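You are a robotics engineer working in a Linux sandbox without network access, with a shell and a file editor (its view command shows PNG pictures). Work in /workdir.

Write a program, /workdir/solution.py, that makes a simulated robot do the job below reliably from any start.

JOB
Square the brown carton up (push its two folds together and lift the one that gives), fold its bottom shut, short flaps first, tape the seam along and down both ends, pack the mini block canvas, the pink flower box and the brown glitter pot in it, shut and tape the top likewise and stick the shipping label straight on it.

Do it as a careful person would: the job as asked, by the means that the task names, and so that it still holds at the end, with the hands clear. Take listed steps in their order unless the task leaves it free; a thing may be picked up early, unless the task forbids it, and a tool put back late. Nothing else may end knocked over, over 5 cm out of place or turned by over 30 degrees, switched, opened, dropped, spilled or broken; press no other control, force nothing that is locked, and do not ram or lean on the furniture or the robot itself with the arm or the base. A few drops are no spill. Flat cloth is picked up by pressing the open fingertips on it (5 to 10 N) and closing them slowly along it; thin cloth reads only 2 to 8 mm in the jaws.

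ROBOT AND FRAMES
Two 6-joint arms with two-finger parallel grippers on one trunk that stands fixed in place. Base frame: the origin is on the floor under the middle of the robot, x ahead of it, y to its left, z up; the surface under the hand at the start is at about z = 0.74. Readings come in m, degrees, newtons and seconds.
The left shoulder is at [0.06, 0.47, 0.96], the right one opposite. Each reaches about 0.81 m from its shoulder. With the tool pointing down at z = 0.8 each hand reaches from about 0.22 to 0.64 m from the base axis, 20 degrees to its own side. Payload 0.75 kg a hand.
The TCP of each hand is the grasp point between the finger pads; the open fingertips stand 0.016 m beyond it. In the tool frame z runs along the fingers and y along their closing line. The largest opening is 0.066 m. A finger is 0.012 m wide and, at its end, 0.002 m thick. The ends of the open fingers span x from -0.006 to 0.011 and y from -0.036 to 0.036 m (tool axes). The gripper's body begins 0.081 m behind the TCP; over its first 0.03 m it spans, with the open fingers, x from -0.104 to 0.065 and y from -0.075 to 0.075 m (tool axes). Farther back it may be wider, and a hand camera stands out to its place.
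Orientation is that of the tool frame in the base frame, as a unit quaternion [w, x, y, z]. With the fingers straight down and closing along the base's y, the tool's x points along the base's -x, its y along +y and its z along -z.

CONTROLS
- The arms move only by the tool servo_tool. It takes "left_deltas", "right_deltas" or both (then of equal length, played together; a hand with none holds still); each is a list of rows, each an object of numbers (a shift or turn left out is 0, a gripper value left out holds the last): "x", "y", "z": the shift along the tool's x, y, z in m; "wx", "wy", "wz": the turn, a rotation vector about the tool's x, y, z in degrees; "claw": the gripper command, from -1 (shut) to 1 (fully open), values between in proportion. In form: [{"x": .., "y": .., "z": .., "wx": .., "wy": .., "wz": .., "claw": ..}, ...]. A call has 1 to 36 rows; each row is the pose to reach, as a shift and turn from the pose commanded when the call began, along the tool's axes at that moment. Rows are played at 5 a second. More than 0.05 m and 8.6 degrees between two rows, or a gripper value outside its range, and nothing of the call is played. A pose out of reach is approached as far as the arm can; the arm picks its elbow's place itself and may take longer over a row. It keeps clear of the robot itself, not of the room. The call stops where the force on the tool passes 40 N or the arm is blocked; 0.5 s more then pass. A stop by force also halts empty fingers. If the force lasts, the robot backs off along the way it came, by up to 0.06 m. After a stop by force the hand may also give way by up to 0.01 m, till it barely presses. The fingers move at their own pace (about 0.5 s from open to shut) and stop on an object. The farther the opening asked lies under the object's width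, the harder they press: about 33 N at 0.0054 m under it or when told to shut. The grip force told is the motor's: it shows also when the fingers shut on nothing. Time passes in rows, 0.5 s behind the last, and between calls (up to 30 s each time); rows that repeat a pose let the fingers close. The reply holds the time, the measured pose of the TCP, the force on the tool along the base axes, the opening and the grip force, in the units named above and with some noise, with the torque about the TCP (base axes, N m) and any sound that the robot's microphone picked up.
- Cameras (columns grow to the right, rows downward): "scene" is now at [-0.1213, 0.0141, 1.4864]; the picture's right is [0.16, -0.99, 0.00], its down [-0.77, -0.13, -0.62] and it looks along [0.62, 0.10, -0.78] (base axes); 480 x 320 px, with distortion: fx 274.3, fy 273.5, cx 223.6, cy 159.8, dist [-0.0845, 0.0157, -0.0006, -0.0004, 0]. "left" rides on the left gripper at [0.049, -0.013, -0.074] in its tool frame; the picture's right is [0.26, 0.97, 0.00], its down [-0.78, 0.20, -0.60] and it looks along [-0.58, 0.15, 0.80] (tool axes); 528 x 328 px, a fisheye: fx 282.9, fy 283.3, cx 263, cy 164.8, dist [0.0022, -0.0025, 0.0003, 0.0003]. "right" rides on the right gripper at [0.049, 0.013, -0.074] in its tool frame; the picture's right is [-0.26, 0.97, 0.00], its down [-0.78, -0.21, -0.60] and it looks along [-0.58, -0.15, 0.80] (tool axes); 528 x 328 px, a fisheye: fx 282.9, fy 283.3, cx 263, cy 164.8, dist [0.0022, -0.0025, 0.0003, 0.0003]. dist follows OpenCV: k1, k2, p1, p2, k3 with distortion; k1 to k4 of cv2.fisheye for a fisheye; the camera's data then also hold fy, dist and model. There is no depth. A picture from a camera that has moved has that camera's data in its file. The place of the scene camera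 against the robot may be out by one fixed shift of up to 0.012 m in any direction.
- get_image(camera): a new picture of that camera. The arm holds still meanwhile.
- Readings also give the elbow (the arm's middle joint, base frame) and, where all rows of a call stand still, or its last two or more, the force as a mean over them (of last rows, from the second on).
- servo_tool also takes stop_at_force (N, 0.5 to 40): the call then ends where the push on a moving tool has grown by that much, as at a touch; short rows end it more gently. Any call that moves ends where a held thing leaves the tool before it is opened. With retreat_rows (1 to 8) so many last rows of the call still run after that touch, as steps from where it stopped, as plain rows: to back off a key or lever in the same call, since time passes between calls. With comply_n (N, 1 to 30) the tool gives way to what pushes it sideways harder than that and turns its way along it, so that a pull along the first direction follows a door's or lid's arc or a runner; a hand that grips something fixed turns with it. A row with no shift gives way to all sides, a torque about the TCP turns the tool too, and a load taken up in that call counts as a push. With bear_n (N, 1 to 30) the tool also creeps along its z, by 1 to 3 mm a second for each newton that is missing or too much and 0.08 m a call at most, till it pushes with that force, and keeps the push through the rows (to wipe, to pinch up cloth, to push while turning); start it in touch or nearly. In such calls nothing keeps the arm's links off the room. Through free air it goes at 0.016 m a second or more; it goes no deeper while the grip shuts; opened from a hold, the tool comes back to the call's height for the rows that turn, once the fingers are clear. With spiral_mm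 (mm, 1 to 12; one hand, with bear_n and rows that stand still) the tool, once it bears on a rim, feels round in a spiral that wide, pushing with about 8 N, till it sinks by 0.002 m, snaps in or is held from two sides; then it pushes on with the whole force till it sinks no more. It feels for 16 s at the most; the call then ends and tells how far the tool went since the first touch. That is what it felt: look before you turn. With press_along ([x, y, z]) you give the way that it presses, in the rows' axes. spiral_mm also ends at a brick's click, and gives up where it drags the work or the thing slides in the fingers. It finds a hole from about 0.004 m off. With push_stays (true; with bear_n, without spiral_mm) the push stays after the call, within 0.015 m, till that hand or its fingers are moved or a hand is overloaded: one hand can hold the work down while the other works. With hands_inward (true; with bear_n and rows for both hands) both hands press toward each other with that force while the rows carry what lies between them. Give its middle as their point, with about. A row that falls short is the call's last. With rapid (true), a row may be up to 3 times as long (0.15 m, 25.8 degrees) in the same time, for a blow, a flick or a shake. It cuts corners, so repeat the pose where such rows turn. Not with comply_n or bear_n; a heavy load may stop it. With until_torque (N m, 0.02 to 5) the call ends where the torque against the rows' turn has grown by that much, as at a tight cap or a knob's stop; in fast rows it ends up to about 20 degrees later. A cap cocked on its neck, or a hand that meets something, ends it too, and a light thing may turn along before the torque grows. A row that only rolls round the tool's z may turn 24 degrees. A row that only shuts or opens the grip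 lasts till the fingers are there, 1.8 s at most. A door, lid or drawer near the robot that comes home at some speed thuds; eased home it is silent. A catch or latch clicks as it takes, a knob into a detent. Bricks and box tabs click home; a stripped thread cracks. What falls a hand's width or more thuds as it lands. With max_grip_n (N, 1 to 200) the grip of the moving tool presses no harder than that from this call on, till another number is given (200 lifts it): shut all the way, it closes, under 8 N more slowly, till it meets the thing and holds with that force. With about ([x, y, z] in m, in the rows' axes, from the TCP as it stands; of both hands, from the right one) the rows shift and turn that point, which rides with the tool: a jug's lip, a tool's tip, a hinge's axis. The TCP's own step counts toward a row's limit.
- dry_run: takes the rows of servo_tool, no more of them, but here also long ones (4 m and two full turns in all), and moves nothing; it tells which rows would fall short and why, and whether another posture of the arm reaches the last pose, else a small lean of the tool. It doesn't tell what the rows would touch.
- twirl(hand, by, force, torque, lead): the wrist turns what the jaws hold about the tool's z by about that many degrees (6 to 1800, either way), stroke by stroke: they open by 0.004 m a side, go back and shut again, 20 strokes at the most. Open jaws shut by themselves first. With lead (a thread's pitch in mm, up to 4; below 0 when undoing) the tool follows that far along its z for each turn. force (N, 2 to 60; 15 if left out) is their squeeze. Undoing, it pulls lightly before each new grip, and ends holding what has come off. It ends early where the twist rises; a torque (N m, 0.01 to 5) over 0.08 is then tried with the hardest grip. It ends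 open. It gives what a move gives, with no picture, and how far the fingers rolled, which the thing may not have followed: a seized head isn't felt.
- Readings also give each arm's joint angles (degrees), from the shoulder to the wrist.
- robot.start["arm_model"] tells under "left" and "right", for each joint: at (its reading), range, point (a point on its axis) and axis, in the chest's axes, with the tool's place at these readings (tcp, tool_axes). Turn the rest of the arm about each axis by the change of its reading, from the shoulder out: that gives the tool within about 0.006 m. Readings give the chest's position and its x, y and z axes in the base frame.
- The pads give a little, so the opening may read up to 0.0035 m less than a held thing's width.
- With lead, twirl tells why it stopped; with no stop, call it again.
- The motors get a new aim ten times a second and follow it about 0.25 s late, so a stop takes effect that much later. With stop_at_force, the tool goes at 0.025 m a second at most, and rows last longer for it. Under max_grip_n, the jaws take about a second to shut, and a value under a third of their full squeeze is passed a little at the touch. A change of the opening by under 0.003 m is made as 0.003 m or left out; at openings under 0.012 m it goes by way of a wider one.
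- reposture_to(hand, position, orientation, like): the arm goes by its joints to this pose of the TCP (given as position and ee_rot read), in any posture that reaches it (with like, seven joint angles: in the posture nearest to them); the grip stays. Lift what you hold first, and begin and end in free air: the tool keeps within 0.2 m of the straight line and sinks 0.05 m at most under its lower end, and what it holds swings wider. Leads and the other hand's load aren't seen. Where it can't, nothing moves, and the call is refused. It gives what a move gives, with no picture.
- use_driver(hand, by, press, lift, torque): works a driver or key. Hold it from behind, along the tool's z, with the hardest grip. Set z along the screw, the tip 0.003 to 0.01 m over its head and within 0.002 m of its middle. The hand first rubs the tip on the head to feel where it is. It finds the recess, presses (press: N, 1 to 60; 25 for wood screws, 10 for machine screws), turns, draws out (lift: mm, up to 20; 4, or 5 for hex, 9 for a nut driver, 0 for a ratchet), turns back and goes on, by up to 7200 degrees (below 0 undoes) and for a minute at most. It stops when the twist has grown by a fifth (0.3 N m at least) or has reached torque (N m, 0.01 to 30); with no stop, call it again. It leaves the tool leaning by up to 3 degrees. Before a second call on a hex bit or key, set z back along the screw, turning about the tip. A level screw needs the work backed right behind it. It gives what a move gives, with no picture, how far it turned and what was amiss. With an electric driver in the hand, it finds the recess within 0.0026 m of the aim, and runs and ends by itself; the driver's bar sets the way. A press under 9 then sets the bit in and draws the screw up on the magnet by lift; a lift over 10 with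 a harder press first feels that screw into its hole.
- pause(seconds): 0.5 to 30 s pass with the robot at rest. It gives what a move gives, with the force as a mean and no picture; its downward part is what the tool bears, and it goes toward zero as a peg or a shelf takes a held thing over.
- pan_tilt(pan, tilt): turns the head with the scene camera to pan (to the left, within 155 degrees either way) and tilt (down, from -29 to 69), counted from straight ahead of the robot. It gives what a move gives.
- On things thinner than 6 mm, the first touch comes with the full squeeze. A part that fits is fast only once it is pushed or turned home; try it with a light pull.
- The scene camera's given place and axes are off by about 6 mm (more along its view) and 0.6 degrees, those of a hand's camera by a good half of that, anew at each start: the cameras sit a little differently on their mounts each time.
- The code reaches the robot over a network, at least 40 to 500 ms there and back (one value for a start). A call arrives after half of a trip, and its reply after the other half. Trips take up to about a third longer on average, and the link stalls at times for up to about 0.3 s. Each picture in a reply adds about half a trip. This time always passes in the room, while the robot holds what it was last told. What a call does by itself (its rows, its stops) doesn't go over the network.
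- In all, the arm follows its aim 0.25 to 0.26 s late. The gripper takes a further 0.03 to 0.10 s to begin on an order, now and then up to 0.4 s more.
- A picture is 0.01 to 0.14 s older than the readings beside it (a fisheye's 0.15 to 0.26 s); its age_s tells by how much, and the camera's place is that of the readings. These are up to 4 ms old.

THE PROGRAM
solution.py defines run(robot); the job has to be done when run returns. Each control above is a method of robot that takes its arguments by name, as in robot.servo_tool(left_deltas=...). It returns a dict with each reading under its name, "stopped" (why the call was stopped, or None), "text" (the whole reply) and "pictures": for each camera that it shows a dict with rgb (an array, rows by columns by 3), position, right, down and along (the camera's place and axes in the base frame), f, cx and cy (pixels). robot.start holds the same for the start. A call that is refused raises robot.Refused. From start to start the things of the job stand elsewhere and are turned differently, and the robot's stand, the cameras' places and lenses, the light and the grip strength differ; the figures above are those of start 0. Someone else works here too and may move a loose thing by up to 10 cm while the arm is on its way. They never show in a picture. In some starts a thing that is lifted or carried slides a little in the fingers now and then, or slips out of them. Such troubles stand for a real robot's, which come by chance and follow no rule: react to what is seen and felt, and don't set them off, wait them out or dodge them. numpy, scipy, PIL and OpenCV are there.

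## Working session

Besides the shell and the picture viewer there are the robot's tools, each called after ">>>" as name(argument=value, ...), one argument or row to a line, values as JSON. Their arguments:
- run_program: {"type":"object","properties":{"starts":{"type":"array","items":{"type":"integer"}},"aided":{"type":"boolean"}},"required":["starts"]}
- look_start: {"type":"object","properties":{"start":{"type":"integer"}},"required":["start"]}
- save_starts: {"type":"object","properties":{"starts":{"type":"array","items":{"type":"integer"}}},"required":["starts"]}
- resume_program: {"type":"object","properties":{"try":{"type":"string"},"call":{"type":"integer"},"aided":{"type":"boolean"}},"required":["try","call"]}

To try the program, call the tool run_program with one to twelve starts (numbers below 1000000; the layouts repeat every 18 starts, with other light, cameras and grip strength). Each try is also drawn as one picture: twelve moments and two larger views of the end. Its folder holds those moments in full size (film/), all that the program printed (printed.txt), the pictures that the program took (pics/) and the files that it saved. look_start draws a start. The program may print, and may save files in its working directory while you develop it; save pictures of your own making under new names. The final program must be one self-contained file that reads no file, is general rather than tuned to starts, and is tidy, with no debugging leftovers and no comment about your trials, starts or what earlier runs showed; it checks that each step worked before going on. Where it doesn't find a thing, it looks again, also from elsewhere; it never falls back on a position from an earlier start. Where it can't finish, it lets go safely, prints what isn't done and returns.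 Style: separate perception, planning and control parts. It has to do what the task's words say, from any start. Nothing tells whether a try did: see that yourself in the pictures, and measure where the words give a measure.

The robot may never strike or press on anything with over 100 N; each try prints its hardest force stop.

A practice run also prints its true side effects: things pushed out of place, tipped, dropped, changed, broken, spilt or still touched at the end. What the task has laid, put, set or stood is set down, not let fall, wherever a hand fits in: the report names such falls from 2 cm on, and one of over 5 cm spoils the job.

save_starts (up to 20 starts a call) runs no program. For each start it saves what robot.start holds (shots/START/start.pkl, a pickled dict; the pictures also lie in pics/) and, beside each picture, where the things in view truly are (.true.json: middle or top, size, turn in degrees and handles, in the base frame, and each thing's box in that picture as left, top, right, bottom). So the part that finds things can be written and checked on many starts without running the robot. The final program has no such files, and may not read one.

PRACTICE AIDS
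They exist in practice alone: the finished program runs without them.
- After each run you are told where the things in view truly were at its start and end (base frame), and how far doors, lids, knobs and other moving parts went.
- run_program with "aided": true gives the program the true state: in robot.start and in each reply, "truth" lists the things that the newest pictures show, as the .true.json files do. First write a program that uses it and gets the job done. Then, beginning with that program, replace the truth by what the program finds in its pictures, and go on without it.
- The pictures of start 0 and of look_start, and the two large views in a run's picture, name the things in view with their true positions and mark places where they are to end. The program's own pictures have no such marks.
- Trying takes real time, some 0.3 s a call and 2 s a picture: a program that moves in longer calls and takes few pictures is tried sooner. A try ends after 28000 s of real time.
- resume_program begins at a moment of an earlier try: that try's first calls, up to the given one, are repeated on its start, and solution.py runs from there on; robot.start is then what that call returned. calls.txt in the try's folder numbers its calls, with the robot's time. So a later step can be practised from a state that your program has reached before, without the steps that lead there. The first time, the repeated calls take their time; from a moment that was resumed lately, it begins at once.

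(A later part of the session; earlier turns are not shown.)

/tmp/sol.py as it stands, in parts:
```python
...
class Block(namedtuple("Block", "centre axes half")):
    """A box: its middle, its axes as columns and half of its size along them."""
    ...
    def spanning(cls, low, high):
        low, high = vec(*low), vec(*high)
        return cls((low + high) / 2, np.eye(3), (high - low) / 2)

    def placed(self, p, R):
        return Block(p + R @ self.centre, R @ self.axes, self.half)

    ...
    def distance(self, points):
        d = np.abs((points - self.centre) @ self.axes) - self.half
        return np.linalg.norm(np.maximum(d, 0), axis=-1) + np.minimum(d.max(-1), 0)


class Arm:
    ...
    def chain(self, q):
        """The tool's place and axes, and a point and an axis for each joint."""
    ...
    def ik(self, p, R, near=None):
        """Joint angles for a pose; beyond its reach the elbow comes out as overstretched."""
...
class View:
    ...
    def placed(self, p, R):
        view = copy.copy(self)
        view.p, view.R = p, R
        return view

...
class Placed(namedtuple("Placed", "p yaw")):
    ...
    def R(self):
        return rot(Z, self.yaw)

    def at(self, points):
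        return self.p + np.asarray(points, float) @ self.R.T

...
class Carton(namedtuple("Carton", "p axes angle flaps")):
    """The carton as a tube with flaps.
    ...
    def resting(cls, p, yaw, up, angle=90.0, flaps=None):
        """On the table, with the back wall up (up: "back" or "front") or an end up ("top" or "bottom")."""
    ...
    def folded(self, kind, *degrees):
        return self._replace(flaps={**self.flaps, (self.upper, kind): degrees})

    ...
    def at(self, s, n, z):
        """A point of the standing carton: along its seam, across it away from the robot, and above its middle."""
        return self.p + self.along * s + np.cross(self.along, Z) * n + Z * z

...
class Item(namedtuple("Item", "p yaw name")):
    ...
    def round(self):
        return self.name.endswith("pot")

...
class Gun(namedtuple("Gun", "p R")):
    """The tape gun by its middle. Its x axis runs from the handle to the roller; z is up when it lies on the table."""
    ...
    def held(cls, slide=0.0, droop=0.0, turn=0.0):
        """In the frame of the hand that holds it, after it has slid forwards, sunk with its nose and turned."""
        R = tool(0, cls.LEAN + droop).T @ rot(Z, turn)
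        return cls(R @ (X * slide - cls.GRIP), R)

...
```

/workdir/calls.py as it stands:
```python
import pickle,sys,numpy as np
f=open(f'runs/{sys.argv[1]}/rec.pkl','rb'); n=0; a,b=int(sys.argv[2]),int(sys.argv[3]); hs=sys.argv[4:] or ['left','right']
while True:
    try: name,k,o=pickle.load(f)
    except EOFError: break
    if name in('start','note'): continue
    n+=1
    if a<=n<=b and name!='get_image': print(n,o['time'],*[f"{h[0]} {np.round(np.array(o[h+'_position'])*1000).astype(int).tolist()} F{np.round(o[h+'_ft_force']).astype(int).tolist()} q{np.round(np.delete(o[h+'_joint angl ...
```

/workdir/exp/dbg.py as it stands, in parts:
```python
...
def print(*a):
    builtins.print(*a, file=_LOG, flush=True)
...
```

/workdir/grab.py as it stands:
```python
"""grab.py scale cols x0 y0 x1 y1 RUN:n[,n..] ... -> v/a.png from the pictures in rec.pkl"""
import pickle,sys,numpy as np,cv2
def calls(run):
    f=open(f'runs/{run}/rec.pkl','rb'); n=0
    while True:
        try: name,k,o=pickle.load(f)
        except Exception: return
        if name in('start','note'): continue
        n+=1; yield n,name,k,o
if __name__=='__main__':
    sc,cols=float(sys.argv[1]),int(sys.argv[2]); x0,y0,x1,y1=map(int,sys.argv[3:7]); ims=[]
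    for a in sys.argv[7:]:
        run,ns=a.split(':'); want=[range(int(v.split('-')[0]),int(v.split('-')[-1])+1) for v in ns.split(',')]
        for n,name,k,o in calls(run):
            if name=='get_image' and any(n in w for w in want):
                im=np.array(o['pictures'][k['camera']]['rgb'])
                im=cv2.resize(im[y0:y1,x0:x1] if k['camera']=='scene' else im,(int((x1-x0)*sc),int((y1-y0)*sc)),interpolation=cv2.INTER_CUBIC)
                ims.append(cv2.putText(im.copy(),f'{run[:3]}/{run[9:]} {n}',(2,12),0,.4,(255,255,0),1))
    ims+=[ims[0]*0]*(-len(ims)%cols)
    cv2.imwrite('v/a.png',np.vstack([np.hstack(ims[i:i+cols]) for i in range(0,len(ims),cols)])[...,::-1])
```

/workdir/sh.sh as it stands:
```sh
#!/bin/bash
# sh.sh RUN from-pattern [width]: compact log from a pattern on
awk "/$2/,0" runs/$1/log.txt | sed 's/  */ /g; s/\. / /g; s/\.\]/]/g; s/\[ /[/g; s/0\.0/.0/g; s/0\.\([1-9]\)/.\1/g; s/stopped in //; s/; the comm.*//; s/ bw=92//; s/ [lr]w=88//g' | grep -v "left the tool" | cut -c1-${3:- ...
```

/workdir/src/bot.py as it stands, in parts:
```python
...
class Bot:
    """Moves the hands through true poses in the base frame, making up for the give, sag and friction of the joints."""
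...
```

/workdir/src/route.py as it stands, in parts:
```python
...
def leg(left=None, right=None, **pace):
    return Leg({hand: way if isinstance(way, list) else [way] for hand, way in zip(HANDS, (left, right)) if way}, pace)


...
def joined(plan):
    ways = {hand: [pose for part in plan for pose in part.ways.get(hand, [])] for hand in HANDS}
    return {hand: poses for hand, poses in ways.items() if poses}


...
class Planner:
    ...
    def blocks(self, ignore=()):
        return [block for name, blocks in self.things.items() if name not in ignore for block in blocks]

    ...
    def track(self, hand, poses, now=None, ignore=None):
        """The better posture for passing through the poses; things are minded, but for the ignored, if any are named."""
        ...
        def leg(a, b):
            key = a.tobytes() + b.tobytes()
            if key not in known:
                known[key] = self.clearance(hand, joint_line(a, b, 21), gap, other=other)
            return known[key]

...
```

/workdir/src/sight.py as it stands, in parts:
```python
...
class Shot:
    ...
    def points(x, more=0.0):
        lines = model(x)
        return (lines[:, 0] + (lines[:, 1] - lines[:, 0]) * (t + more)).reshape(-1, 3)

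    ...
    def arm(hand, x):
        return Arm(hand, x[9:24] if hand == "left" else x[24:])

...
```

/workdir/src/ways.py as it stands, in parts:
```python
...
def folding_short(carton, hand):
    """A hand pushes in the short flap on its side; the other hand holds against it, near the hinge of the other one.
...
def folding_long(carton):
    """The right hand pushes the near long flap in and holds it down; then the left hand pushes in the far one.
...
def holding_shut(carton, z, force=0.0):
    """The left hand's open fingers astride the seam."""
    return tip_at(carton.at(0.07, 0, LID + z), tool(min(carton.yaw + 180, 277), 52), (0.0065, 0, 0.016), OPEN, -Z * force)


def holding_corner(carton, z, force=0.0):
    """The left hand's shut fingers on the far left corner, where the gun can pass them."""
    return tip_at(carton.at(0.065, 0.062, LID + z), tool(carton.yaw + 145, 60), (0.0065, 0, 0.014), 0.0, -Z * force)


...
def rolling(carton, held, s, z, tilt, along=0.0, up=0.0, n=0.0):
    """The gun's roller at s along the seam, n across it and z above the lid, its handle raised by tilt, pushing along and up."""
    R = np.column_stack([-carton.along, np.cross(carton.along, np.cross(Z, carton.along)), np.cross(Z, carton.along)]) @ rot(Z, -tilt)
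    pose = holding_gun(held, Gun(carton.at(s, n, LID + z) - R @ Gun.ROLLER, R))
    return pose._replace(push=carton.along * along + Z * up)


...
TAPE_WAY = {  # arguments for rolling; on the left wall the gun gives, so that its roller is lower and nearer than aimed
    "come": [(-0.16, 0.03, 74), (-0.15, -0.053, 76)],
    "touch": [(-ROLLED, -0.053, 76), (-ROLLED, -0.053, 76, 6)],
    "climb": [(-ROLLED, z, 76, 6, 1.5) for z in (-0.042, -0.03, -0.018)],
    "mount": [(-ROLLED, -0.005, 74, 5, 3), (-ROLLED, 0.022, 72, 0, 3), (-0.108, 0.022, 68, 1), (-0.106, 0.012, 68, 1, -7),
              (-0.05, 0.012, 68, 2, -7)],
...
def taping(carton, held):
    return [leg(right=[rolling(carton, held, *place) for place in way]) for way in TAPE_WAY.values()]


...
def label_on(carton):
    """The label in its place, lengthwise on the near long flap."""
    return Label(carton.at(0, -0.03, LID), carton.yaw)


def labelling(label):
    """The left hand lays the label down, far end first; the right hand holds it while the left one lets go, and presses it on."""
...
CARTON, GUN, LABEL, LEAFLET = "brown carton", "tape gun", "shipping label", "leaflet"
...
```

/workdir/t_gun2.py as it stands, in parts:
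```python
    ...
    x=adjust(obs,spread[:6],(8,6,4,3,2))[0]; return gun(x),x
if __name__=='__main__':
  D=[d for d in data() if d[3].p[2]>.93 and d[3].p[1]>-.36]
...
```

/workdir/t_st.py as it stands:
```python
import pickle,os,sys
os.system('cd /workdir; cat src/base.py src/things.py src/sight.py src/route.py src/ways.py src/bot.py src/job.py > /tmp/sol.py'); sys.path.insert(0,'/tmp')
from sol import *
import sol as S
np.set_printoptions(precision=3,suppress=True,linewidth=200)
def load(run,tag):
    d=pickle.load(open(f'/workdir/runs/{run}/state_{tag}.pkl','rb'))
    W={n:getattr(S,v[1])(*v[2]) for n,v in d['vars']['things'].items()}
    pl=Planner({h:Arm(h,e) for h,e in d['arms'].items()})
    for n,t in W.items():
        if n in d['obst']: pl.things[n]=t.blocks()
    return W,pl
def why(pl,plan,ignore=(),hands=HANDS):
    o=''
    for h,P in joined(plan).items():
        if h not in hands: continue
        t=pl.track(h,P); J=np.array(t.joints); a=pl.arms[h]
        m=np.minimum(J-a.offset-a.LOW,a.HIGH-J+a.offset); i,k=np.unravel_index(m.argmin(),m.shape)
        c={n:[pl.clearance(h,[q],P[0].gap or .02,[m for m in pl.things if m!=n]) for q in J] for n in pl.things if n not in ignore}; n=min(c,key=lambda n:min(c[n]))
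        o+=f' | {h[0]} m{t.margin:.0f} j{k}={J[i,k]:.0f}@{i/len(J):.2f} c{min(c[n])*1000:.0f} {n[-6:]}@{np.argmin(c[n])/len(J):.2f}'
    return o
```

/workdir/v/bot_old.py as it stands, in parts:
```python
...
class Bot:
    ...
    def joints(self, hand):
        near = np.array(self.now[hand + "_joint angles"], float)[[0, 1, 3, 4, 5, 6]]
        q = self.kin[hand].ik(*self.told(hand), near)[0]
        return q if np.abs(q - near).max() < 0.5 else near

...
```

```bash
cd /workdir && cat > t_lead2.py <<'E'
from t_st import *
from grab import calls
for run in sys.argv[1:]:
    W,pl=load(run,'tape'); c=W[CARTON]; arm=pl.arms['right']; H=Gun.held()
    P=[rolling(c,H,*p) for p in TAPE_WAY['come']+TAPE_WAY['touch']+TAPE_WAY['climb']]
    t=pl.track('right',joined(taping(c,H))['right']); q=t.joints[0]
    for pose in P[3:5]:
        q=arm.ik(pose.p,pose.R,q); p,R,pts,ax=arm.chain(q); J=np.cross(ax,p+R@H.at(Gun.ROLLER)-pts)
        C=J.T@np.diag(np.radians(Bot.GIVE))@J; F=np.array([c.along,np.cross(c.along,Z),Z])
        print(run,'lead',Bot.GIVE*(J@pose.push),'mm',F@C@pose.push*1000,'q',q.round())
    print((F@C@F.T*1000).round(1).tolist())
E
python3 t_lead2.py 107_start12; python3 calls.py 107_start12 264 276 | sed 's/ q\[[^]]*\]//g' | cut -c1-150; cat dev/dbg.py
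```

```text
107_start12 lead [ 1.969 -0.008 -0.039  1.412  1.078  4.998] mm [35.971  7.089  0.553] q [ 29. -17. 124. 148. -20.  21.]
107_start12 lead [ 1.969 -0.184 -0.237  1.396  1.214  4.909] mm [35.993  9.343  3.766] q [ 29. -18. 122. 151. -22.  18.]
[[6.0, 1.1, 0.1], [1.1, 2.5, 1.8], [0.1, 1.8, 2.3]]
264 470.9 l [341 -136 951] F[1 -2 24] g66 r [451 -323 1149] F[6 2 -4] g22 
265 473.3 l [341 -136 951] F[0 -2 23] g66 r [450 -319 1067] F[-1 0 1] g22 
268 474.9 l [341 -136 951] F[1 -2 22] g66 r [449 -320 1066] F[-6 -5 -8] g22 
269 476.9 l [341 -136 951] F[1 -2 24] g66 r [439 -298 1066] F[-7 -6 -8] g22 
270 478.3 l [341 -136 951] F[1 -2 22] g66 r [438 -291 1067] F[-5 -9 -5] g22 
271 479.7 l [340 -137 951] F[1 -2 22] g66 r [439 -289 1080] F[5 -3 -12] g22  heard: rip
272 481.1 l [340 -137 951] F[0 -2 22] g66 r [438 -289 1094] F[4 -2 -12] g22 
273 482.6 l [339 -137 951] F[0 -1 23] g66 r [438 -288 1104] F[4 -2 -12] g22 
274 489.0 l [339 -137 951] F[1 -2 23] g66 r [396 -201 1124] F[-3 -7 0] g22  heard: snap, rip, rip
275 490.6 l [342 -136 979] F[4 -6 -5] g66 r [396 -200 1124] F[-3 -7 0] g22 
276 492.2 l [413 -109 974] F[-15 14 0] g0 r [396 -200 1124] F[-3 -7 -1] g22 
import pickle, builtins, time, traceback, base64, zlib
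np.set_printoptions(precision=3, suppress=True, linewidth=220)
_LOG = open("log.txt", "w")
def log(*a):
    builtins.print(*a, file=_LOG, flush=True)
class Rec:
    """wraps the robot, records all replies"""
    def __init__(self, robot):
        self.r = robot; self.start = robot.start; self.Refused = robot.Refused
        self.f = open("rec.pkl", "wb"); self.n = 0; self.T = {t['name']: t for t in robot.start.get('truth') or []}; self.last={}
        pickle.dump(("start", {}, robot.start), self.f)
    def __getattr__(self, name):
        fn = getattr(self.r, name)
        def call(**k):
            out = fn(**k); self.n += 1
            if name=='get_image': self.last={t['name']: t for t in out.get('truth') or []}
            self.T.update({t['name']: t for t in out.get('truth') or []})
            o = dict(out)
            if name != 'get_image': o.pop('pictures', None)
            pickle.dump((name, {a: v for a, v in k.items() if 'deltas' not in a}, o), self.f); self.f.flush()
            if out.get('stopped') or 'out of reach' in out['text']: log('   !! call', self.n, 'STOP', (out.get('stopped') or 'short')[:110])
            return out
        return call
    def note(self, *a):
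        pickle.dump(("note", {}, a), self.f); self.f.flush()
def st(b, tag="", hands=HANDS):
    s = f"   [{tag}] t={b.now['time']:.0f} n={b.robot.n}"
    for h in hands:
        p, R = b.where(h)[:2]; a = b.aim(h)
        s += f" | {h[0]} {p} e{np.round((p-a[0])*1000)} r{angle_between(R,a[1]):.1f} F{np.round(b.now[h+'_ft_force'])} g{b.gap(h)}"
    log(s, b.heard)
LOCAL={'':(0,-.08175,0),' back wall':(0,.08175,0),' left wall':(.11175,0,0),' right wall':(-.11175,0,0)}
PIV={}
for e,u in (('bottom',-1),('top',1)):
    PIV.update({f' front {e} flap':(0,-.08175,u*.0555),f' back {e} flap':(0,.08175,u*.0555),f' left {e} flap':(.11175,0,u*.052),f' right {e} flap':(-.11175,0,u*.052)})
def truebox(T):
    A,B=[],[]; s=''
    for n,t in sorted(T.items()):
        k=n.replace('brown carton','')
        if k in LOCAL: A.append(LOCAL[k]); B.append(t['centre'])
        if k in PIV and 'pivot' in t: A.append(PIV[k]); B.append(t['pivot'])
        if 'now' in t and abs(t['now'])>6: s+=f" {''.join(w[0] if w!='bottom' else 'B' for w in k.split())}={t['now']:.0f}"
    if len(A)<3: return None,None,s
    A,B=np.array(A),np.array(B)
    M=Rotation.align_vectors(B-B.mean(0),A-A.mean(0))[0].as_matrix()
    return B.mean(0)-M@A.mean(0),M,s
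def against(T,name,a):
    t=T.get({GUN:'red tape gun',LEAFLET:'carton leaflet'}.get(name,name)); s=''
    if isinstance(a,Carton):
        c,M,s=truebox(T)
        if c is None: return s
        yaw=bearing(M[:,0]); s=f' tilt{angle_between(rot(Z,wrap(a.yaw-yaw))@M,a.axes):.0f}'+s
    elif not t: return ''
    elif isinstance(a,Flat): c,yaw=np.array(t['centre'])+.08*heading(t['yaw']),t['yaw']+180; c[2]=TABLE
    else:
        c,yaw=np.array(t['centre']),t['yaw']+(0 if name==GUN else 90)
        if name in ITEMS: c[2]=t['foot_top_z'][0]
        if name==LEAFLET: c=at_height(c-heading(yaw)*.0965,TABLE)
    return f" err{np.round((a.p-c)*1000)} {0 if getattr(a,'round',0) else wrap(a.yaw-yaw,180):.0f}"+s
_locate=locate
def locate(shot,thing,*a,**k):
    out=_locate(shot,thing,*a,**k); locate.last=(thing,out,shot.view.fisheye); return out
_best_hug=best_hug
def best_hug(pl,c,up,site):
    t0=time.time(); v,a=_best_hug(pl,c,up,site); log('   hug',up,f'suit{suitability(pl,a[0],site):.1f}',round(v,2),a[0].p[:2],round(a[0].yaw),a[1:],f'{time.time()-t0:.0f}s'); return v,a
_taped=taped
def taped(*a):
    v=_taped(*a); log('   tape',np.round(v*100).astype(int)); return v
_area=area_inside
def area_inside(sh,c,col):
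    log('   inside',{k:round(_area(sh,c,k)*1e4) for k in('teal','pink','orange')}); return _area(sh,c,col)
class Dev(Job):
    loud=False; probe=False
    def spot(self,name,shot,*a,**k):
        out=super().spot(name,shot,*a,**k); old,(t,sc),fe=locate.last; self.bot.robot.note('spot',name,type(old).__name__,tuple(old),tuple(t),sc)
        log(f"   see n={self.bot.robot.n} {name[-6:]}{'*' if fe else ''} {t.p[:2]} {t.yaw:.0f} s{sc:.2f}"+against(self.bot.robot.last,name,t)+('' if out else ' MISS'))
        return out
    def true_held(self):
        P=self.bot.where('right'); g=self.bot.robot.last.get('red tape gun')
        if not g: return None
        c=P.R.T@(g['centre']-P.p); d=P.R.T@(np.array(g['centre'])-g['handles'][0])
        return Gun(c,tool(0,math.degrees(math.atan2(d[2],-d[0]))).T)
    def look_at_gun(self,*a):
        ok=super().look_at_gun(*a); a=self.true_held()
        if a: self.bot.robot.note('held',tuple(a),tuple(self.bot.where('right'))[:2])
        log('   gun slip',np.round(self.slip*(1000,1,1)),round(self.drift*1000),a and f"true lean {math.degrees(math.atan2(a.R[2,0],-a.R[0,0]))-35:.0f} {np.round((a.R.T@a.p+Gun.GRIP)*1000)}"); return ok
    def sure(self,a,b):
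        v=super().sure(a,b); log(f'   sure {v:.2f}',truebox(self.bot.robot.last)[2]); return v
    def recognise(self,*c):
        super().recognise(*c); t=self.carton; log(f"   recognised n={self.bot.robot.n} {getattr(t,'up','flat')} {t.p[:2]} {t.yaw:.0f} a{getattr(t,'angle',0):.0f}"+against(self.bot.robot.last,CARTON,t))
    def recover(self):
        import sys; e=sys.exc_info()[1]; log(f'TROUBLE n={self.bot.robot.n} t={self.bot.now["time"]:.0f}',e); print('trouble:',str(e)[:60]); super().recover(); log(f'   recovered n={self.bot.robot.n}')
    def roll(self,places,*a):
        if places is TAPE_WAY['descend'] and self.probe:
            tp(self,'round'); h=''
            for P in (places[:1],places[1:3],[(ROLLED,-.032)+places[3][2:]],places[3:]): h+=self.roll(P); tp(self)
            return h
        h=super().roll(places,*a); P=self.bot.where('right'); c=self.carton; r=P.p+P.R@Gun.held(*self.slip).at(Gun.ROLLER)-c.at(0,0,LID)
        log('   roll',np.round(places[-1],3),'->',np.round(vec(r@c.along,r@np.cross(c.along,Z),r[2])*1000),np.round(self.bot.now['right_ft_force']),h.replace('heard: ',' ')); return h
    def follow(self,plan,**k):
        for i,l in enumerate(plan):
            super().follow([l],**k)
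            if self.loud: st(self.bot,f'leg{i}',list(l.ways))
    def choose(self,options,make,ignore=()):
        options=list(options)
        t0=time.time(); v,a=self.planner.best(options,make,ignore); log('   choose',round(v,2),[x.p[:2].tolist()+[round(x.yaw)] if hasattr(x,'yaw') else x for x in a],f'{time.time()-t0:.0f}s')
        return super().choose([(0,*a)],make,ignore)
    def make_room(self):
        if BLOB and getattr(self,'roomy',0): return
        super().make_room(); self.roomy=1; self.save('open')
    def peek(self,tag='',cam='scene'):
        self.bot.picture(cam); c,M,s=truebox(self.bot.robot.last); log('   peek',tag,c,s)
    def save(self,tag):
        d={k:v for k,v in vars(self).items() if k not in('bot','planner') and not callable(v)}
        def enc(v): return {k:enc(x) for k,x in v.items()} if isinstance(v,dict) else [enc(x) for x in v] if isinstance(v,list) else ('@',type(v).__name__,tuple(v)) if hasattr(v,'_fields') else v
        pickle.dump(dict(n=self.bot.robot.n+BASE,vars=enc(d),obst=list(self.planner.things),arms={h:np.r_[a.offset,a.shoulder-Arm(h).shoulder,a.mount] for h,a in self.bot.arms.items()}),open(f'state_{tag}.pkl','wb'))
    def restore(self,blob):
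        S=pickle.loads(zlib.decompress(base64.b64decode(blob)))
        def dec(v): return {k:dec(x) for k,x in v.items()} if isinstance(v,dict) else [dec(x) for x in v] if isinstance(v,list) else globals()[v[1]](*v[2]) if isinstance(v,tuple) and v and isinstance(v[0],str) and v[0]=='@' else v
        vars(self).update(dec(S['vars'])); self.bot.arms.update({h:Arm(h,e) for h,e in S['arms'].items()})
        for n,t in self.things.items():
            if n in S['obst']: self.note(n,t)
    def do(self,*names):
        for n in names:
            n,*arg=n.split(':'); tag=n+''.join('_'+a.split()[-1] for a in arg); tag+='2'*(tag in self.save.__func__.__dict__); self.save.__func__.__dict__[tag]=1
            self.save(tag); log(f"== {tag} t={self.bot.now['time']:.0f} n={self.bot.robot.n}")
            try: self.attempt(getattr(self,n),*arg)
            except Trouble as e: log('GAVE UP',e); print('GAVE UP',n); return
            except Exception: log(traceback.format_exc()); print('CRASH',n); return
        self.save('end'); log(f"== end t={self.bot.now['time']:.0f} n={self.bot.robot.n}")
BASE=0; BLOB=None
def start(robot):
    j=Dev(Rec(robot))
    if BLOB: j.restore(BLOB)
    return j
ALL=['look_round','square','turn_up:bottom','fold_short_flaps','fold_long_flaps','tape','turn_up:top']+['pack:'+n for n in ITEMS]+['fold_short_flaps','fold_long_flaps','tape','take_label','stick_label']
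def tp(j,tag=''):
    j.bot.picture('scene'); T=j.bot.robot.T; c,M,s=truebox(j.bot.robot.last); g=T['red tape gun']; P=j.bot.where('right')
    G=Gun.held(*j.slip).placed(P.p,P.R); d=np.array(g['centre'])-g['handles'][0]; d0=G.R@vec(.087,.0184,0)
    R=rot(unit(np.cross(d0,d)),math.degrees(math.acos(min(1,unit(d0)@unit(d)))))@G.R
    r=np.array(g['centre'])+R@Gun.ROLLER-c; a=M[:,0]
    log('   TP',tag,'box',np.round(c*1000),f'yaw{bearing(a):.1f} up{np.round(M[:2,2]*57)} roller',np.round(vec(r@a,r@np.cross(a,Z),r[2]-LID)*1000),f'tilt{math.degrees(math.asin(-R[2,0])):.0f} |d|{np.linalg.norm(d)*1000:.0f}',' '.join(w for w in s.split() if 'tf' in w),j.bot.listen())
def sq(j,tag=''):
    j.bot.picture('scene'); T=j.bot.robot.last; w=T.get('brown carton back wall'); r=T.get('brown carton'); o=''
    for h in HANDS:
        o+=f" | {h[0]} e{np.round((j.bot.where(h).p-j.bot.aim(h).p)*1000)}"
    log('  SQ',tag,'a',w and round(180-w['now']),r and np.round(np.array(r['centre'])*1000),r and r['yaw'],o)
def slow(j,plan,every=2,tag=''):
    for k,l in enumerate(plan):
        n=max(map(len,l.ways.values()))
        for i in range(0,n,every):
            Job.follow(j,[Leg({h:P[i:i+every] for h,P in l.ways.items()},dict(l.pace,hold=0))],despite=SPRINGING); j.bot.picture('scene'); c,M,s=truebox(j.bot.robot.last)
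            log(f'  {tag}{k}.{i}',None if c is None else f'{np.round(c*1000)} y{bearing(M[:,0]):.0f} up{np.round(M[:2,2]*57)}',s,*[f"|{h[0]} e{np.round((j.bot.where(h).p-j.bot.aim(h).p)*1000)}" for h in l.ways])
```

```bash
cd /workdir && python3 calls.py 107_start4 212 223 | sed 's/ q\[[^]]*\]//g' | cut -c1-150; for r in 107_start12 107_start10 107_start5; do n=$(grep -m1 -A12 "== fold_long" runs/$r/log.txt | grep "see n" | sed -n 6p | sed 's/.*n=\([0-9]*\).*/\1/'); echo $r $n; python3 calls.py $r $((n+1)) $((n+7)) | sed 's/ q\[[^]]*\]//g' | cut -c1-150; done
```

```text
212 436.2 l [446 -15 1020] F[-10 8 0] g0 r [323 -504 1023] F[8 0 4] g66 
213 441.6 l [446 -15 1020] F[-11 7 1] g0 r [259 -210 1048] F[-3 1 4] g66 
215 443.8 l [469 -95 982] F[-14 12 2] g0 r [263 -209 999] F[1 0 5] g66 
216 445.4 l [453 -103 983] F[17 -15 -5] g0 r [272 -206 996] F[-4 -6 0] g66 
217 451.1 l [451 -102 984] F[-3 4 -3] g0 r [352 -173 950] F[0 3 16] g66 
218 452.5 l [461 -98 1004] F[3 -4 -6] g0 r [353 -173 950] F[-4 -3 12] g66 
219 457.6 l [443 -102 940] F[2 12 5] g0 r [349 -174 950] F[-4 -1 17] g66 
220 461.4 l [422 -117 1005] F[-12 12 0] g0 r [305 -190 998] F[5 8 0] g66 
221 463.1 l [419 -64 1083] F[14 -13 0] g0 r [311 -242 1079] F[2 1 -6] g66 
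222 466.9 l [304 288 1003] F[7 -6 2] g0 r [310 -241 1078] F[1 2 -7] g66 
223 470.0 l [304 288 1003] F[7 -6 2] g0 r [323 -504 1023] F[-5 1 -3] g66 
107_start12 234
235 418.8 l [443 -103 972] F[-12 13 0] g0 r [268 -216 1002] F[0 2 5] g66 
236 420.2 l [428 -111 974] F[17 -16 -3] g0 r [278 -210 1001] F[-5 -6 0] g66 
237 425.6 l [429 -110 974] F[18 -15 -4] g0 r [348 -178 949] F[0 2 17] g66 
238 426.8 l [434 -106 997] F[0 -1 -7] g0 r [349 -177 949] F[-4 -2 14] g66 
239 431.6 l [361 -144 949] F[-6 9 12] g0 r [348 -178 949] F[-1 -1 17] g66 
240 435.3 l [397 -126 995] F[-10 10 0] g0 r [312 -196 998] F[5 8 0] g66 
241 436.7 l [398 -72 1072] F[12 -14 0] g0 r [313 -250 1074] F[1 1 -6] g66 
107_start10 197
198 371.9 l [459 -89 982] F[-12 12 1] g0 r [254 -205 996] F[0 1 4] g66 
199 373.3 l [444 -98 983] F[17 -14 -4] g0 r [265 -200 996] F[-4 -7 0] g66 
200 378.8 l [446 -96 984] F[8 -8 -5] g0 r [347 -165 952] F[2 2 20] g66 
201 380.0 l [448 -94 1007] F[6 -6 -5] g0 r [347 -165 952] F[-1 0 19] g66 
202 384.8 l [374 -132 955] F[-5 6 12] g0 r [347 -165 952] F[-2 0 19] g66 
203 388.4 l [411 -114 1003] F[-7 7 -2] g0 r [299 -182 998] F[6 8 0] g66 
204 389.9 l [408 -58 1082] F[12 -14 -1] g0 r [305 -237 1079] F[0 1 -7] g66 
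107_start5 223
224 409.8 l [441 -105 964] F[-10 11 1] g0 r [261 -209 1000] F[1 1 5] g66 
225 411.2 l [425 -112 967] F[18 -16 -4] g0 r [273 -206 1000] F[-5 -7 0] g66 
226 416.7 l [426 -111 968] F[12 -9 -5] g0 r [350 -176 949] F[2 4 16] g66 
227 417.9 l [431 -111 989] F[7 -7 -5] g0 r [351 -176 949] F[1 3 16] g66 
228 422.7 l [358 -142 942] F[-5 8 12] g0 r [350 -176 949] F[1 2 16] g66 
229 426.5 l [395 -126 989] F[-11 12 1] g0 r [308 -190 998] F[6 9 -1] g66 
230 427.9 l [396 -72 1064] F[12 -14 0] g0 r [311 -243 1075] F[2 -1 -6] g66 
```

```bash
cd /workdir && for r in runs/10[567]_start*; do r=${r#runs/}; ./sh.sh $r "== fold_long" 120 | awk -v r=$r '/^== /{on=($2 ~ /fold_long/); if(prev) {print r, a, "->", b}; prev=on; next} on && /see n/{a=b; b=$0; sub(/.*carton /,"",b); sub(/ s\..*tilt/," t",b); sub(/ l[Bt]f.*/,"",b)}'; done
```

```text
105_start0 [.381 -.2 ] 115 t0 -> [.384 -.197] 116 t0 bBf=48 fBf=52
105_start0 [.384 -.193] 111 t0 bBf=90 fBf=90 -> [.383 -.194] 112 t0 bBf=90 btf=52 fBf=90 ftf=47
105_start2 [.382 -.202] 115 t0 -> [.384 -.199] 115 t0 bBf=48 fBf=52
105_start2 [.384 -.195] 111 t0 bBf=90 fBf=90 -> [.383 -.196] 112 t0 bBf=90 btf=52 fBf=90 ftf=47
105_start3 [.381 -.204] 115 t0 -> [.384 -.2 ] 117 t0 bBf=48 fBf=53
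105_start3 [.382 -.197] 112 t0 bBf=90 fBf=90 -> [.381 -.197] 112 t0 bBf=90 btf=53 fBf=90 ftf=48
106_start4 [.381 -.202] 115 t0 -> [.384 -.198] 117 t0 bBf=48 fBf=53
106_start5 [.382 -.202] 115 t0 -> [.386 -.199] 115 t0 bBf=48 fBf=52
106_start6 [.379 -.202] 115 t0 -> [.384 -.2 ] 115 t0 bBf=48 fBf=52
106_start6 [.383 -.181] 112 t0 bBf=90 fBf=90 -> [.385 -.181] 112 t0 bBf=90 btf=52 ftf=48
106_start7 [.382 -.203] 115 t0 -> [.385 -.198] 115 t0 bBf=48 fBf=52
106_start7 [.384 -.182] 112 t0 bBf=90 fBf=90 -> [.384 -.183] 112 t0 bBf=90 btf=52 ftf=48
106_start9 [.381 -.201] 115 t0 -> [.385 -.197] 116 t0 bBf=48 fBf=52
106_start9 [.384 -.181] 112 t0 bBf=90 fBf=90 -> [.385 -.181] 112 t0 bBf=90 btf=52 ftf=48
107_start10 [.381 -.203] 115 t0 -> [.382 -.198] 116 t0 bBf=48 fBf=52
107_start10 [.385 -.196] 108 t0 bBf=90 fBf=90 -> [.384 -.197] 109 t0 bBf=90 btf=52 fBf=90 ftf=47
107_start12 [.382 -.202] 115 t0 -> [.383 -.2 ] 116 t0 bBf=48 fBf=52
107_start14 [.381 -.201] 115 t0 -> [.384 -.197] 116 t0 bBf=48 fBf=53
107_start14 [.383 -.183] 111 t0 bBf=90 fBf=90 -> [.383 -.183] 112 t0 bBf=90 btf=53 ftf=48
107_start5 [.382 -.203] 115 t0 -> [.385 -.199] 115 t0 bBf=48 fBf=52
107_start5 [.384 -.197] 111 t0 bBf=90 fBf=90 -> [.383 -.198] 112 t0 bBf=90 btf=52 ftf=47
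```

```bash
cd /workdir && cat src/route.py; ls runs/107_start4/film | head -20; grep -n "HAND\b\|HAND =" -A12 src/base.py | head -40
```

```text
# ======================================================================================
# Planning: reach, clearance and routes
# ======================================================================================

PALM = np.vstack([Block.spanning(low, high).points(0.026) for low, high in (
    ((-0.023, -0.075, -0.10), (0.023, 0.075, -0.075)),  # rail
    ((0.038, -0.025, -0.095), (0.063, 0.025, -0.072)),  # camera
    ((-0.12, -0.026, -0.14), (-0.065, 0.026, -0.095)),  # bracket
    ((-0.04, -0.026, -0.2), (0.02, 0.026, -0.125)))])  # body
FINGER = np.array([(0.0065, 0.001, 0.015), (-0.003, 0.001, 0.015), (0.002, 0.008, 0.0), (0.002, 0.014, -0.018),
                   (0.014, 0.004, -0.018), (-0.015, 0.004, -0.018), (0, 0.023, -0.04), (0.03, 0.01, -0.055),
                   (-0.031, 0.01, -0.058), (0, 0.038, -0.057)])
HOME = {"left": Pose(vec(0.30, 0.30, 1.0), tool(-25, 20)), "right": Pose(vec(0.32, -0.50, 1.02), tool(0, 20))}

# The joint angles along a way, how far they stay inside their ranges (degrees) and how far the arm stays off things (m).
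Track = namedtuple("Track", "joints margin clearance")

# A plan is a list of legs: for each hand that moves its poses, which the hands pass in step; and how fast.
Leg = namedtuple("Leg", "ways pace")


def leg(left=None, right=None, **pace):
    return Leg({hand: way if isinstance(way, list) else [way] for hand, way in zip(HANDS, (left, right)) if way}, pace)


def both(way_of, **pace):
    return leg(way_of("left"), way_of("right"), **pace)


def joined(plan):
    ways = {hand: [pose for part in plan for pose in part.ways.get(hand, [])] for hand in HANDS}
    return {hand: poses for hand, poses in ways.items() if poses}


def looking(hand, eye, target, roll=0.0):
    """The pose in which the hand's camera is at eye and has the target just beyond the fingertips."""
    d = unit(target - eye)
    sight = unit(vec(-0.42, 0.14 * SIDE[hand], 0.9))
    R = tool(bearing(d), math.degrees(math.acos(-d[2])), roll) @ rot(np.cross(sight, Z), math.degrees(math.acos(sight[2])))
    return tip_at(eye, R, (0.049, -0.013 * SIDE[hand], -0.074), OPEN)


def joint_line(start, end, count=41):
    """A line between two postures on which the forearm rolls only while the wrist is bent."""
    t = np.linspace(0, 1, count)
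    line = start + (end - start) * t[:, None]
    if np.abs(line[:, 4]).max() < 20 and abs(end[3] - start[3]) > 10:
        line[:, 4] += np.copysign(25, line[count // 2, 4]) * np.sin(np.pi * t)
    rolled = np.cumsum(np.clip(np.abs(line[:, 4]) - 6, 0.01, 20) * (t > 0))
    lag = (rolled / rolled[-1] - t) * (end[3] - start[3])
    line[:, 3] += lag
    line[:, 5] = np.clip(line[:, 5] - lag, -172, 172)
    line[[0, -1]] = start, end
    return line


class Planner:
    """Knows what stands where, and judges ways for the hands by their reach and their clearance."""

    def __init__(self, arms):
        self.arms = arms
        self.load = {hand: np.zeros((0, 3)) for hand in HANDS}
        self.things = {"table": [Block.spanning((0, -2, 0), (2, 2, TABLE))],
                       "platform": [Block.spanning((-1, -2, 0), (0.2, 2, 0.83))]}

    def blocks(self, ignore=()):
        return [block for name, blocks in self.things.items() if name not in ignore for block in blocks]

    def room(self, points, ignore=()):
        return min(block.distance(points).min() for block in self.blocks(ignore))

    def body(self, hand, q, gap):
        """Points of the hand, its load and the arm, and how thick they are there."""
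        p, R, joints, _ = self.arms[hand].chain(q)
        finger = FINGER + Y * gap / 2
        points = p + np.vstack([PALM, finger, finger * (1, -1, 1), self.load[hand]]) @ R.T
        links = np.vstack([np.linspace(joints[3], joints[2], 8), np.linspace(joints[2], joints[1], 8)[1:5]])
        return np.vstack([points, links]), np.r_[np.zeros(len(points)), np.full(len(links), 0.035)]

    def clearance(self, hand, line, gaps, ignore=(), other=None):
        """How near the arm comes to things, and to the other arm if its body is given, along a line of postures."""
        bodies = [self.body(hand, q, gap) for q, gap in zip(line, np.broadcast_to(gaps, len(line)))]
        points, thick = np.vstack([b[0] for b in bodies]), np.concatenate([b[1] for b in bodies])
        least = min((block.distance(points) - thick).min() for block in self.blocks(ignore))
        if other is not None:
            least = min(least, (cdist(points, other[0]) - thick[:, None] - other[1]).min() - 0.012)
        return least

    def track(self, hand, poses, now=None, ignore=None):
        """The better posture for passing through the poses; things are minded, but for the ignored, if any are named."""
        arm, tracks = self.arms[hand], []
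        gap, places, gaps = OPEN, [], []
        for a, b in zip(poses[:1] + poses, poses):
            gap, n = gap if b.gap is None else b.gap, pieces(a, b, 0.02, 5)
            places += [between(a, b, (k + 1) / n) for k in range(n)]
            gaps += [gap] * n
        first = arm.ik(*places[0])
        for q in (first, arm.flipped(first)):
            line, margin = [], 1e3
            for place in places:
                last, q = q, arm.ik(*place, q)
                margin = min(margin, arm.margin(q), 45 - np.abs(q - last).max())
                line.append(q)
            tracks.append(Track(line, margin, 1.0))
        best = max(tracks, key=lambda t: min(t.margin, 12) - 0.03 * abs(t.joints[0][3])
                   - (0 if now is None else 0.01 * np.abs(t.joints[0] - now).max()))
        if ignore is None or best.margin < 0:
            return best
        return best._replace(clearance=self.clearance(hand, best.joints, gaps, ignore))

    def worth(self, plan, ignore=(), floor=-np.inf):
        """1 for a plan with room to spare; below 0 for one that is out of reach or runs into something."""
        value = 1.0
        for hand, poses in joined(plan).items():
            track = self.track(hand, poses, ignore=ignore)
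            value = min(value, (track.margin - 2) / 10, (track.margin - 2) / 3, track.clearance / 0.012)
            if value <= floor:
                break
        return value

    def best(self, options, make, ignore=()):
        """Of the options (cost, arguments for make), the one whose plan is worth most: its worth and its arguments."""
        chosen, top = None, -np.inf
        for cost, *arguments in sorted(options, key=lambda option: option[0]):
            if 1 - cost <= top + 0.05:
                break
            value = self.worth(make(*arguments), ignore, top + cost)
            if value - cost > top:
                chosen, top = (value, arguments), value - cost
        return chosen

    def route(self, hand, start, end, gap, other):
        """Postures to pass on the way between two others, so as to keep off things and off the other arm."""
        arm = self.arms[hand]

        def beside(q):
            p, R = arm.fk(q)
            near = [arm.ik(p + by, R, q) for by in (Z * 0.07, Z * 0.04 - R[:, 2] * 0.08, Z * 0.15, Z * 0.12 - R[:, 2] * 0.12)]
            return [[]] + [[v] for v in near if arm.margin(v) > 3 and np.abs(v - q).max() < 70]

        def leg(a, b):
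            key = a.tobytes() + b.tobytes()
            if key not in known:
                known[key] = self.clearance(hand, joint_line(a, b, 21), gap, other=other)
            return known[key]

        known, chosen, top = {}, None, -np.inf
        home = arm.ik(*HOME[hand][:2])
        high = arm.ik(HOME[hand].p + Z * 0.12, HOME[hand].R)
        wanted = min(0.025, self.clearance(hand, [start, end], gap, other=other) - 0.002)
        for middle, first, last in itertools.product(([], [home], [high]), beside(start), beside(end)):
            stops = [start] + first + middle + last + [end]
            least = np.inf
            for a, b in zip(stops, stops[1:]):
                least = min(least, leg(a, b))
                if least <= top:
                    break
            if least > top:
                chosen, top = stops[1:], least
            if top >= wanted:
                break
        return chosen
00_0s.png
01_92s.png
02_183s.png
03_258s.png
04_314s.png
05_395s.png
06_431s.png
07_472s.png
08_512s.png
09_550s.png
10_600s.png
11_628s.png
135:    UPPER, FORE, HAND = vec(0.05955, 0, 0.3), 0.3, 0.1998
136-    LOW = vec(-175, -104, 2, -175, -105, -175)
137-    HIGH = vec(175, 70, 178, 175, 126, 175)
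138-    TOOL = np.array([[0, 0, 1.0], [0, 1, 0], [-1, 0, 0]])
139-
140-    def __init__(self, hand, error=np.zeros(15)):
141-        """error: true joint angles less their readings, the shoulder's shift, and the camera's shift and turn."""
142-        self.hand, self.side = hand, SIDE[hand]
143-        self.shoulder = vec(0.06, 0.47 * self.side, 0.96) + error[6:9]
144-        self.offset, self.mount = error[:6], error[9:]
145-
146-    def chain(self, q):
147-        """The tool's place and axes, and a point and an axis for each joint."""
--
159:        return wrist + R5[:, 0] * self.HAND, R5 @ self.TOOL, np.array(points), np.array(axes)
160-
161-    def fk(self, q):
162-        return self.chain(q)[:2]
163-
164-    def ik(self, p, R, near=None):
165-        """Joint angles for a pose; beyond its reach the elbow comes out as overstretched."""
166-        s = self.side
167:        w = p - R[:, 2] * self.HAND - self.shoulder
168-        r, d, a = math.hypot(w[0], w[1]), np.linalg.norm(w), np.linalg.norm(self.UPPER)
169-        crank = math.degrees(math.atan2(self.UPPER[0], self.UPPER[2]))
170-        c1 = (a * a + d * d - self.FORE ** 2) / (2 * a * d)
171-        c2 = (d * d - a * a - self.FORE ** 2) / (2 * a * self.FORE)
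172-        q0 = -s * bearing(w)
173-        q1 = math.degrees(math.atan2(r, w[2]) - math.acos(min(c1, 1))) - crank
174-        q2 = math.degrees(math.acos(np.clip(c2, -1, 1))) + crank - 200 * max(0.0, c2 - 1)
175-        M = (rot(Z, -s * q0) @ rot(Y, q1 + q2 - 90)).T @ R @ self.TOOL.T
176-        bend = math.degrees(math.acos(np.clip(M[0, 0], -1, 1)))
177-        q3, q5 = -s * bearing((-M[2, 0], M[1, 0])), -s * bearing((M[0, 2], M[0, 1]))
178-        q = vec(q0, q1, q2, wrap(q3), bend, wrap(q5))
179-        options = [q, self.flipped(q)]
```

```bash
cd /workdir && cat > t_hh.py <<'E'
from t_st import *
PARTS={'rail':((-0.023,-0.075,-0.10),(0.023,0.075,-0.075)),'cam':((0.038,-0.025,-0.095),(0.063,0.025,-0.072)),'brk':((-0.12,-0.026,-0.14),(-0.065,0.026,-0.095)),'body':((-0.04,-0.03,-0.2),(0.02,0.03,-0.1)),'fing':((-.02,-.03,-.075),(.02,.03,-.03))}
PB={k:Block.spanning(*v) for k,v in PARTS.items()}
def hh(L,R,held=None):
    B=dict(PB)
    if held: B.update({f'gun{i}':b for i,b in enumerate(held.blocks())})
    return min((b.placed(R.p,R.R).distance(a.placed(L.p,L.R).points(.008)).min(),ka,kb) for ka,a in PB.items() for kb,b in B.items())
def scan(plan,held=None):
    now={}; o=''
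    for k,l in enumerate(plan):
        r=[]
        for i in range(max(map(len,l.ways.values()))):
            now.update({h:P[i] for h,P in l.ways.items()})
            if len(now)==2: r.append(hh(now['left'],now['right'],held)+(i,))
        if r: d,a,b,i=min(r); o+=f' {k}.{i}:{d*1000:.0f}'+(f'{a}/{b}' if d<.035 else '')
    return o
if __name__=='__main__':
    W,pl=load('107_start12','tape'); c=W[CARTON]
    for yaw in (108,112,116):
        c=Carton.resting(c.p,yaw,'bottom',90,c.flaps)
        print(yaw,'long',scan(folding_long(c)))
    print('short',scan(folding_short(c,'left')),scan(folding_short(c.folded('short',55,0),'right')))
    print('label',scan(labelling(label_on(c))))
    H=Gun.held(); T=taping(c,H)
    print('tape',scan([leg(left=holding_shut(c,0))]+T[:4]+[leg(left=holding_corner(c,0.03))]+T[4:5]+[leg(left=holding_corner(c,0))]+T[5:],H))
E
python3 t_hh.py
```

```text
108 long  0.0:272 1.0:227 2.0:195 3.17:60 4.1:47 5.17:9brk/brk 6.0:11brk/brk 7.0:204
112 long  0.0:275 1.0:235 2.0:203 3.18:61 4.1:47 5.17:7brk/brk 6.0:8brk/brk 7.0:206
116 long  0.0:275 1.0:235 2.0:203 3.18:61 4.1:47 5.17:7brk/brk 6.0:8brk/brk 7.0:206
short  0.0:377 1.0:320 2.13:239 3.3:239 4.0:372  0.0:377 1.0:320 2.13:239 3.3:239 4.0:372
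label  0.0:143 1.0:143 2.0:105 3.1:70 4.0:70 5.0:197 6.0:165 7.0:146 8.0:127 9.0:108 10.0:89 11.0:70 12.0:87
tape  1.1:136 2.0:113 3.0:114 4.4:49 5.0:102 6.1:9rail/gun2 7.0:23fing/gun3 8.2:7rail/gun1 9.1:1rail/gun1 10.3:-1rail/gun1 11.1:7rail/gun3
```

```bash
cd /workdir && r=106_start4; n=$(grep -m1 -A12 "== fold_long" runs/$r/log.txt | grep "see n" | sed -n 6p | sed 's/.*n=\([0-9]*\).*/\1/'); echo $r $n; python3 calls.py $r $((n+1)) $((n+7)) | sed 's/ q\[[^]]*\]//g' | cut -c1-150;  ./sh.sh $r "== fold_long" 120 | sed -n 8,10p; for n in 247 280; do python3 calls.py 107_start4 $((n+2)) $((n+6)) | sed 's/ q\[[^]]*\]//g' | cut -c1-150; done; python3 calls.py 107_start4 218 220 left; python3 calls.py 106_start4 $((n+4)) $((n+5)) left >/dev/null
```

```text
106_start4 212
213 434.7 l [467 -95 979] F[-14 13 1] g0 r [260 -212 997] F[0 0 6] g66 
214 436.3 l [450 -102 981] F[18 -16 -4] g0 r [272 -206 995] F[-4 -6 0] g66 
215 442.0 l [451 -101 981] F[6 -4 -4] g0 r [352 -174 949] F[1 3 14] g66 
216 443.4 l [457 -100 1003] F[2 -2 -7] g0 r [353 -173 950] F[4 4 17] g66 
217 448.5 l [381 -138 953] F[-6 9 11] g0 r [352 -174 949] F[1 2 14] g66 
218 452.3 l [420 -118 1004] F[-9 9 1] g0 r [305 -189 998] F[5 9 -1] g66 
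219 453.9 l [416 -67 1080] F[13 -13 0] g0 r [310 -242 1079] F[1 1 -4] g66 
 see n=209 carton [.381 -.201] 115 s.80 err[-3 2 -1] 1 tilt0 lBf=97 rBf=96
 see n=212 carton [.381 -.202] 115 s.63 err[-3 1 -1] 1 tilt0 lBf=97 rBf=96
 see n=222 carton [.384 -.198] 117 s.82 err[-3 2 -1] 2 tilt0 bBf=48 fBf=53 lBf=97 rBf=96
249 524.8 l [452 -103 981] F[18 -16 -3] g0 r [272 -205 996] F[-3 -7 0] g66 
250 530.4 l [448 -106 982] F[12 -12 -4] g0 r [354 -175 949] F[-1 0 12] g66 
251 531.8 l [459 -100 1004] F[4 -3 -6] g0 r [355 -175 949] F[-2 -2 12] g66 
252 536.9 l [428 -110 938] F[5 5 5] g0 r [354 -176 949] F[-4 -4 15] g66 
253 540.7 l [421 -118 1001] F[-12 12 1] g0 r [304 -188 998] F[5 8 0] g66 
282 603.1 l [447 -103 981] F[17 -16 -4] g0 r [271 -207 996] F[-3 -6 0] g66 
283 608.8 l [444 -105 984] F[0 1 -3] g0 r [352 -176 949] F[-1 -1 13] g66 
284 610.2 l [455 -100 1006] F[2 -2 -7] g0 r [353 -176 949] F[-4 -4 13] g66 
285 615.3 l [423 -113 940] F[8 2 5] g0 r [352 -177 949] F[-5 -4 17] g66 
286 619.2 l [418 -120 1006] F[-8 8 0] g0 r [303 -191 999] F[6 8 0] g66 
218 452.5 l [461 -98 1004] F[3 -4 -6] q[43 48 54 78 48 -86] g0 
219 457.6 l [443 -102 940] F[2 12 5] q[46 46 60 66 39 -77] g0 
220 461.4 l [422 -117 1005] F[-12 12 0] q[47 44 58 74 44 -83] g0 
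```

```bash
cd /workdir && cat > t_arms.py <<'E'
import pickle,sys,numpy as np
np.set_printoptions(precision=1,suppress=True,linewidth=200)
for run in sys.argv[1:]:
    d=pickle.load(open(f'runs/{run}/state_square.pkl','rb'))
    for h,e in d['arms'].items(): print(run,h[0],e[:6],e[6:9]*1000,e[9:12]*1000,e[12:])
E
python3 t_arms.py 106_start4 107_start4 107_start12; sed -n '/^def calibrate/,/^def [a-z_]*(.*):$/p' src/sight.py | head -70
```

```text
106_start4 l [ 0.7 -0.2  0.2 -2.7  1.7 -3.4] [-0.2  1.9 -1. ] [ 6.2  1.  -8.8] [ 0. -0. -0.]
106_start4 r [ 0.6 -0.2 -0.3  0.6  1.7  3. ] [ 0.9 -2.1 -4.2] [-1.9  0.9 -1.7] [-0. -0.  0.]
107_start4 l [ 0.7 -0.3  0.3 -2.7  1.7 -3.4] [-0.3  1.8 -0.9] [ 6.7  0.8 -8.6] [ 0. -0. -0.]
107_start4 r [ 0.7 -0.2 -0.4  0.6  1.7  3.1] [ 0.9 -2.  -4.2] [-1.9  0.9 -1.7] [-0. -0.  0.]
107_start12 l [-1.1 -0.   0.9  1.6 -0.6 -0.1] [0.3 1.  4.2] [ 0.6 -0.2 -3.3] [-0.  0. -0.]
107_start12 r [ 0.3  0.1 -0.3  0.3 -1.1 -1.3] [-1.3 -1.2 -1.6] [-4.2 -3.3  0.5] [-0. -0. -0.]
def calibrate(flat, scene, shots):
    """Finds how the arms' joints and the cameras are off, from pictures of the flat carton.

    Returns the arms as they truly are, the error of the scene camera, and the share of the edges that fit.
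    """
    def watch(shot, place):
        return [watch_outline(shot, shot.like("card"), lambda x: flat.nudged(x).solids(), place),
                watch_creases(shot, lambda x: flat.nudged(x).creases(), place)]

    def arm(hand, x):
        return Arm(hand, x[9:24] if hand == "left" else x[24:])

    def placing(method, hand):
        return lambda x: method(arm(hand, x))

    observers = watch(scene, lambda x: scene.view.moved(x[3:9]))
    spread = [0.02, 0.02, 2] + [0.008] * 3 + [0.012] * 3
    for hand in HANDS:
        observers += [watch_fingers(shots[hand], placing(shots[hand][0].view.in_hand, hand))] * 3
        for shot in shots[hand]:
            observers += watch(shot, placing(shot.view.on_arm, hand))
        spread += [1.5] * 3 + [4] * 3 + [0.003] * 6 + [0.006] * 3
    x, errors = adjust(observers, spread, (45, 36, 28, 20, 14, 9, 6, 4, 3, 3, 2))
    return {hand: arm(hand, x) for hand in HANDS}, x[3:9], np.mean(errors < 1)
```

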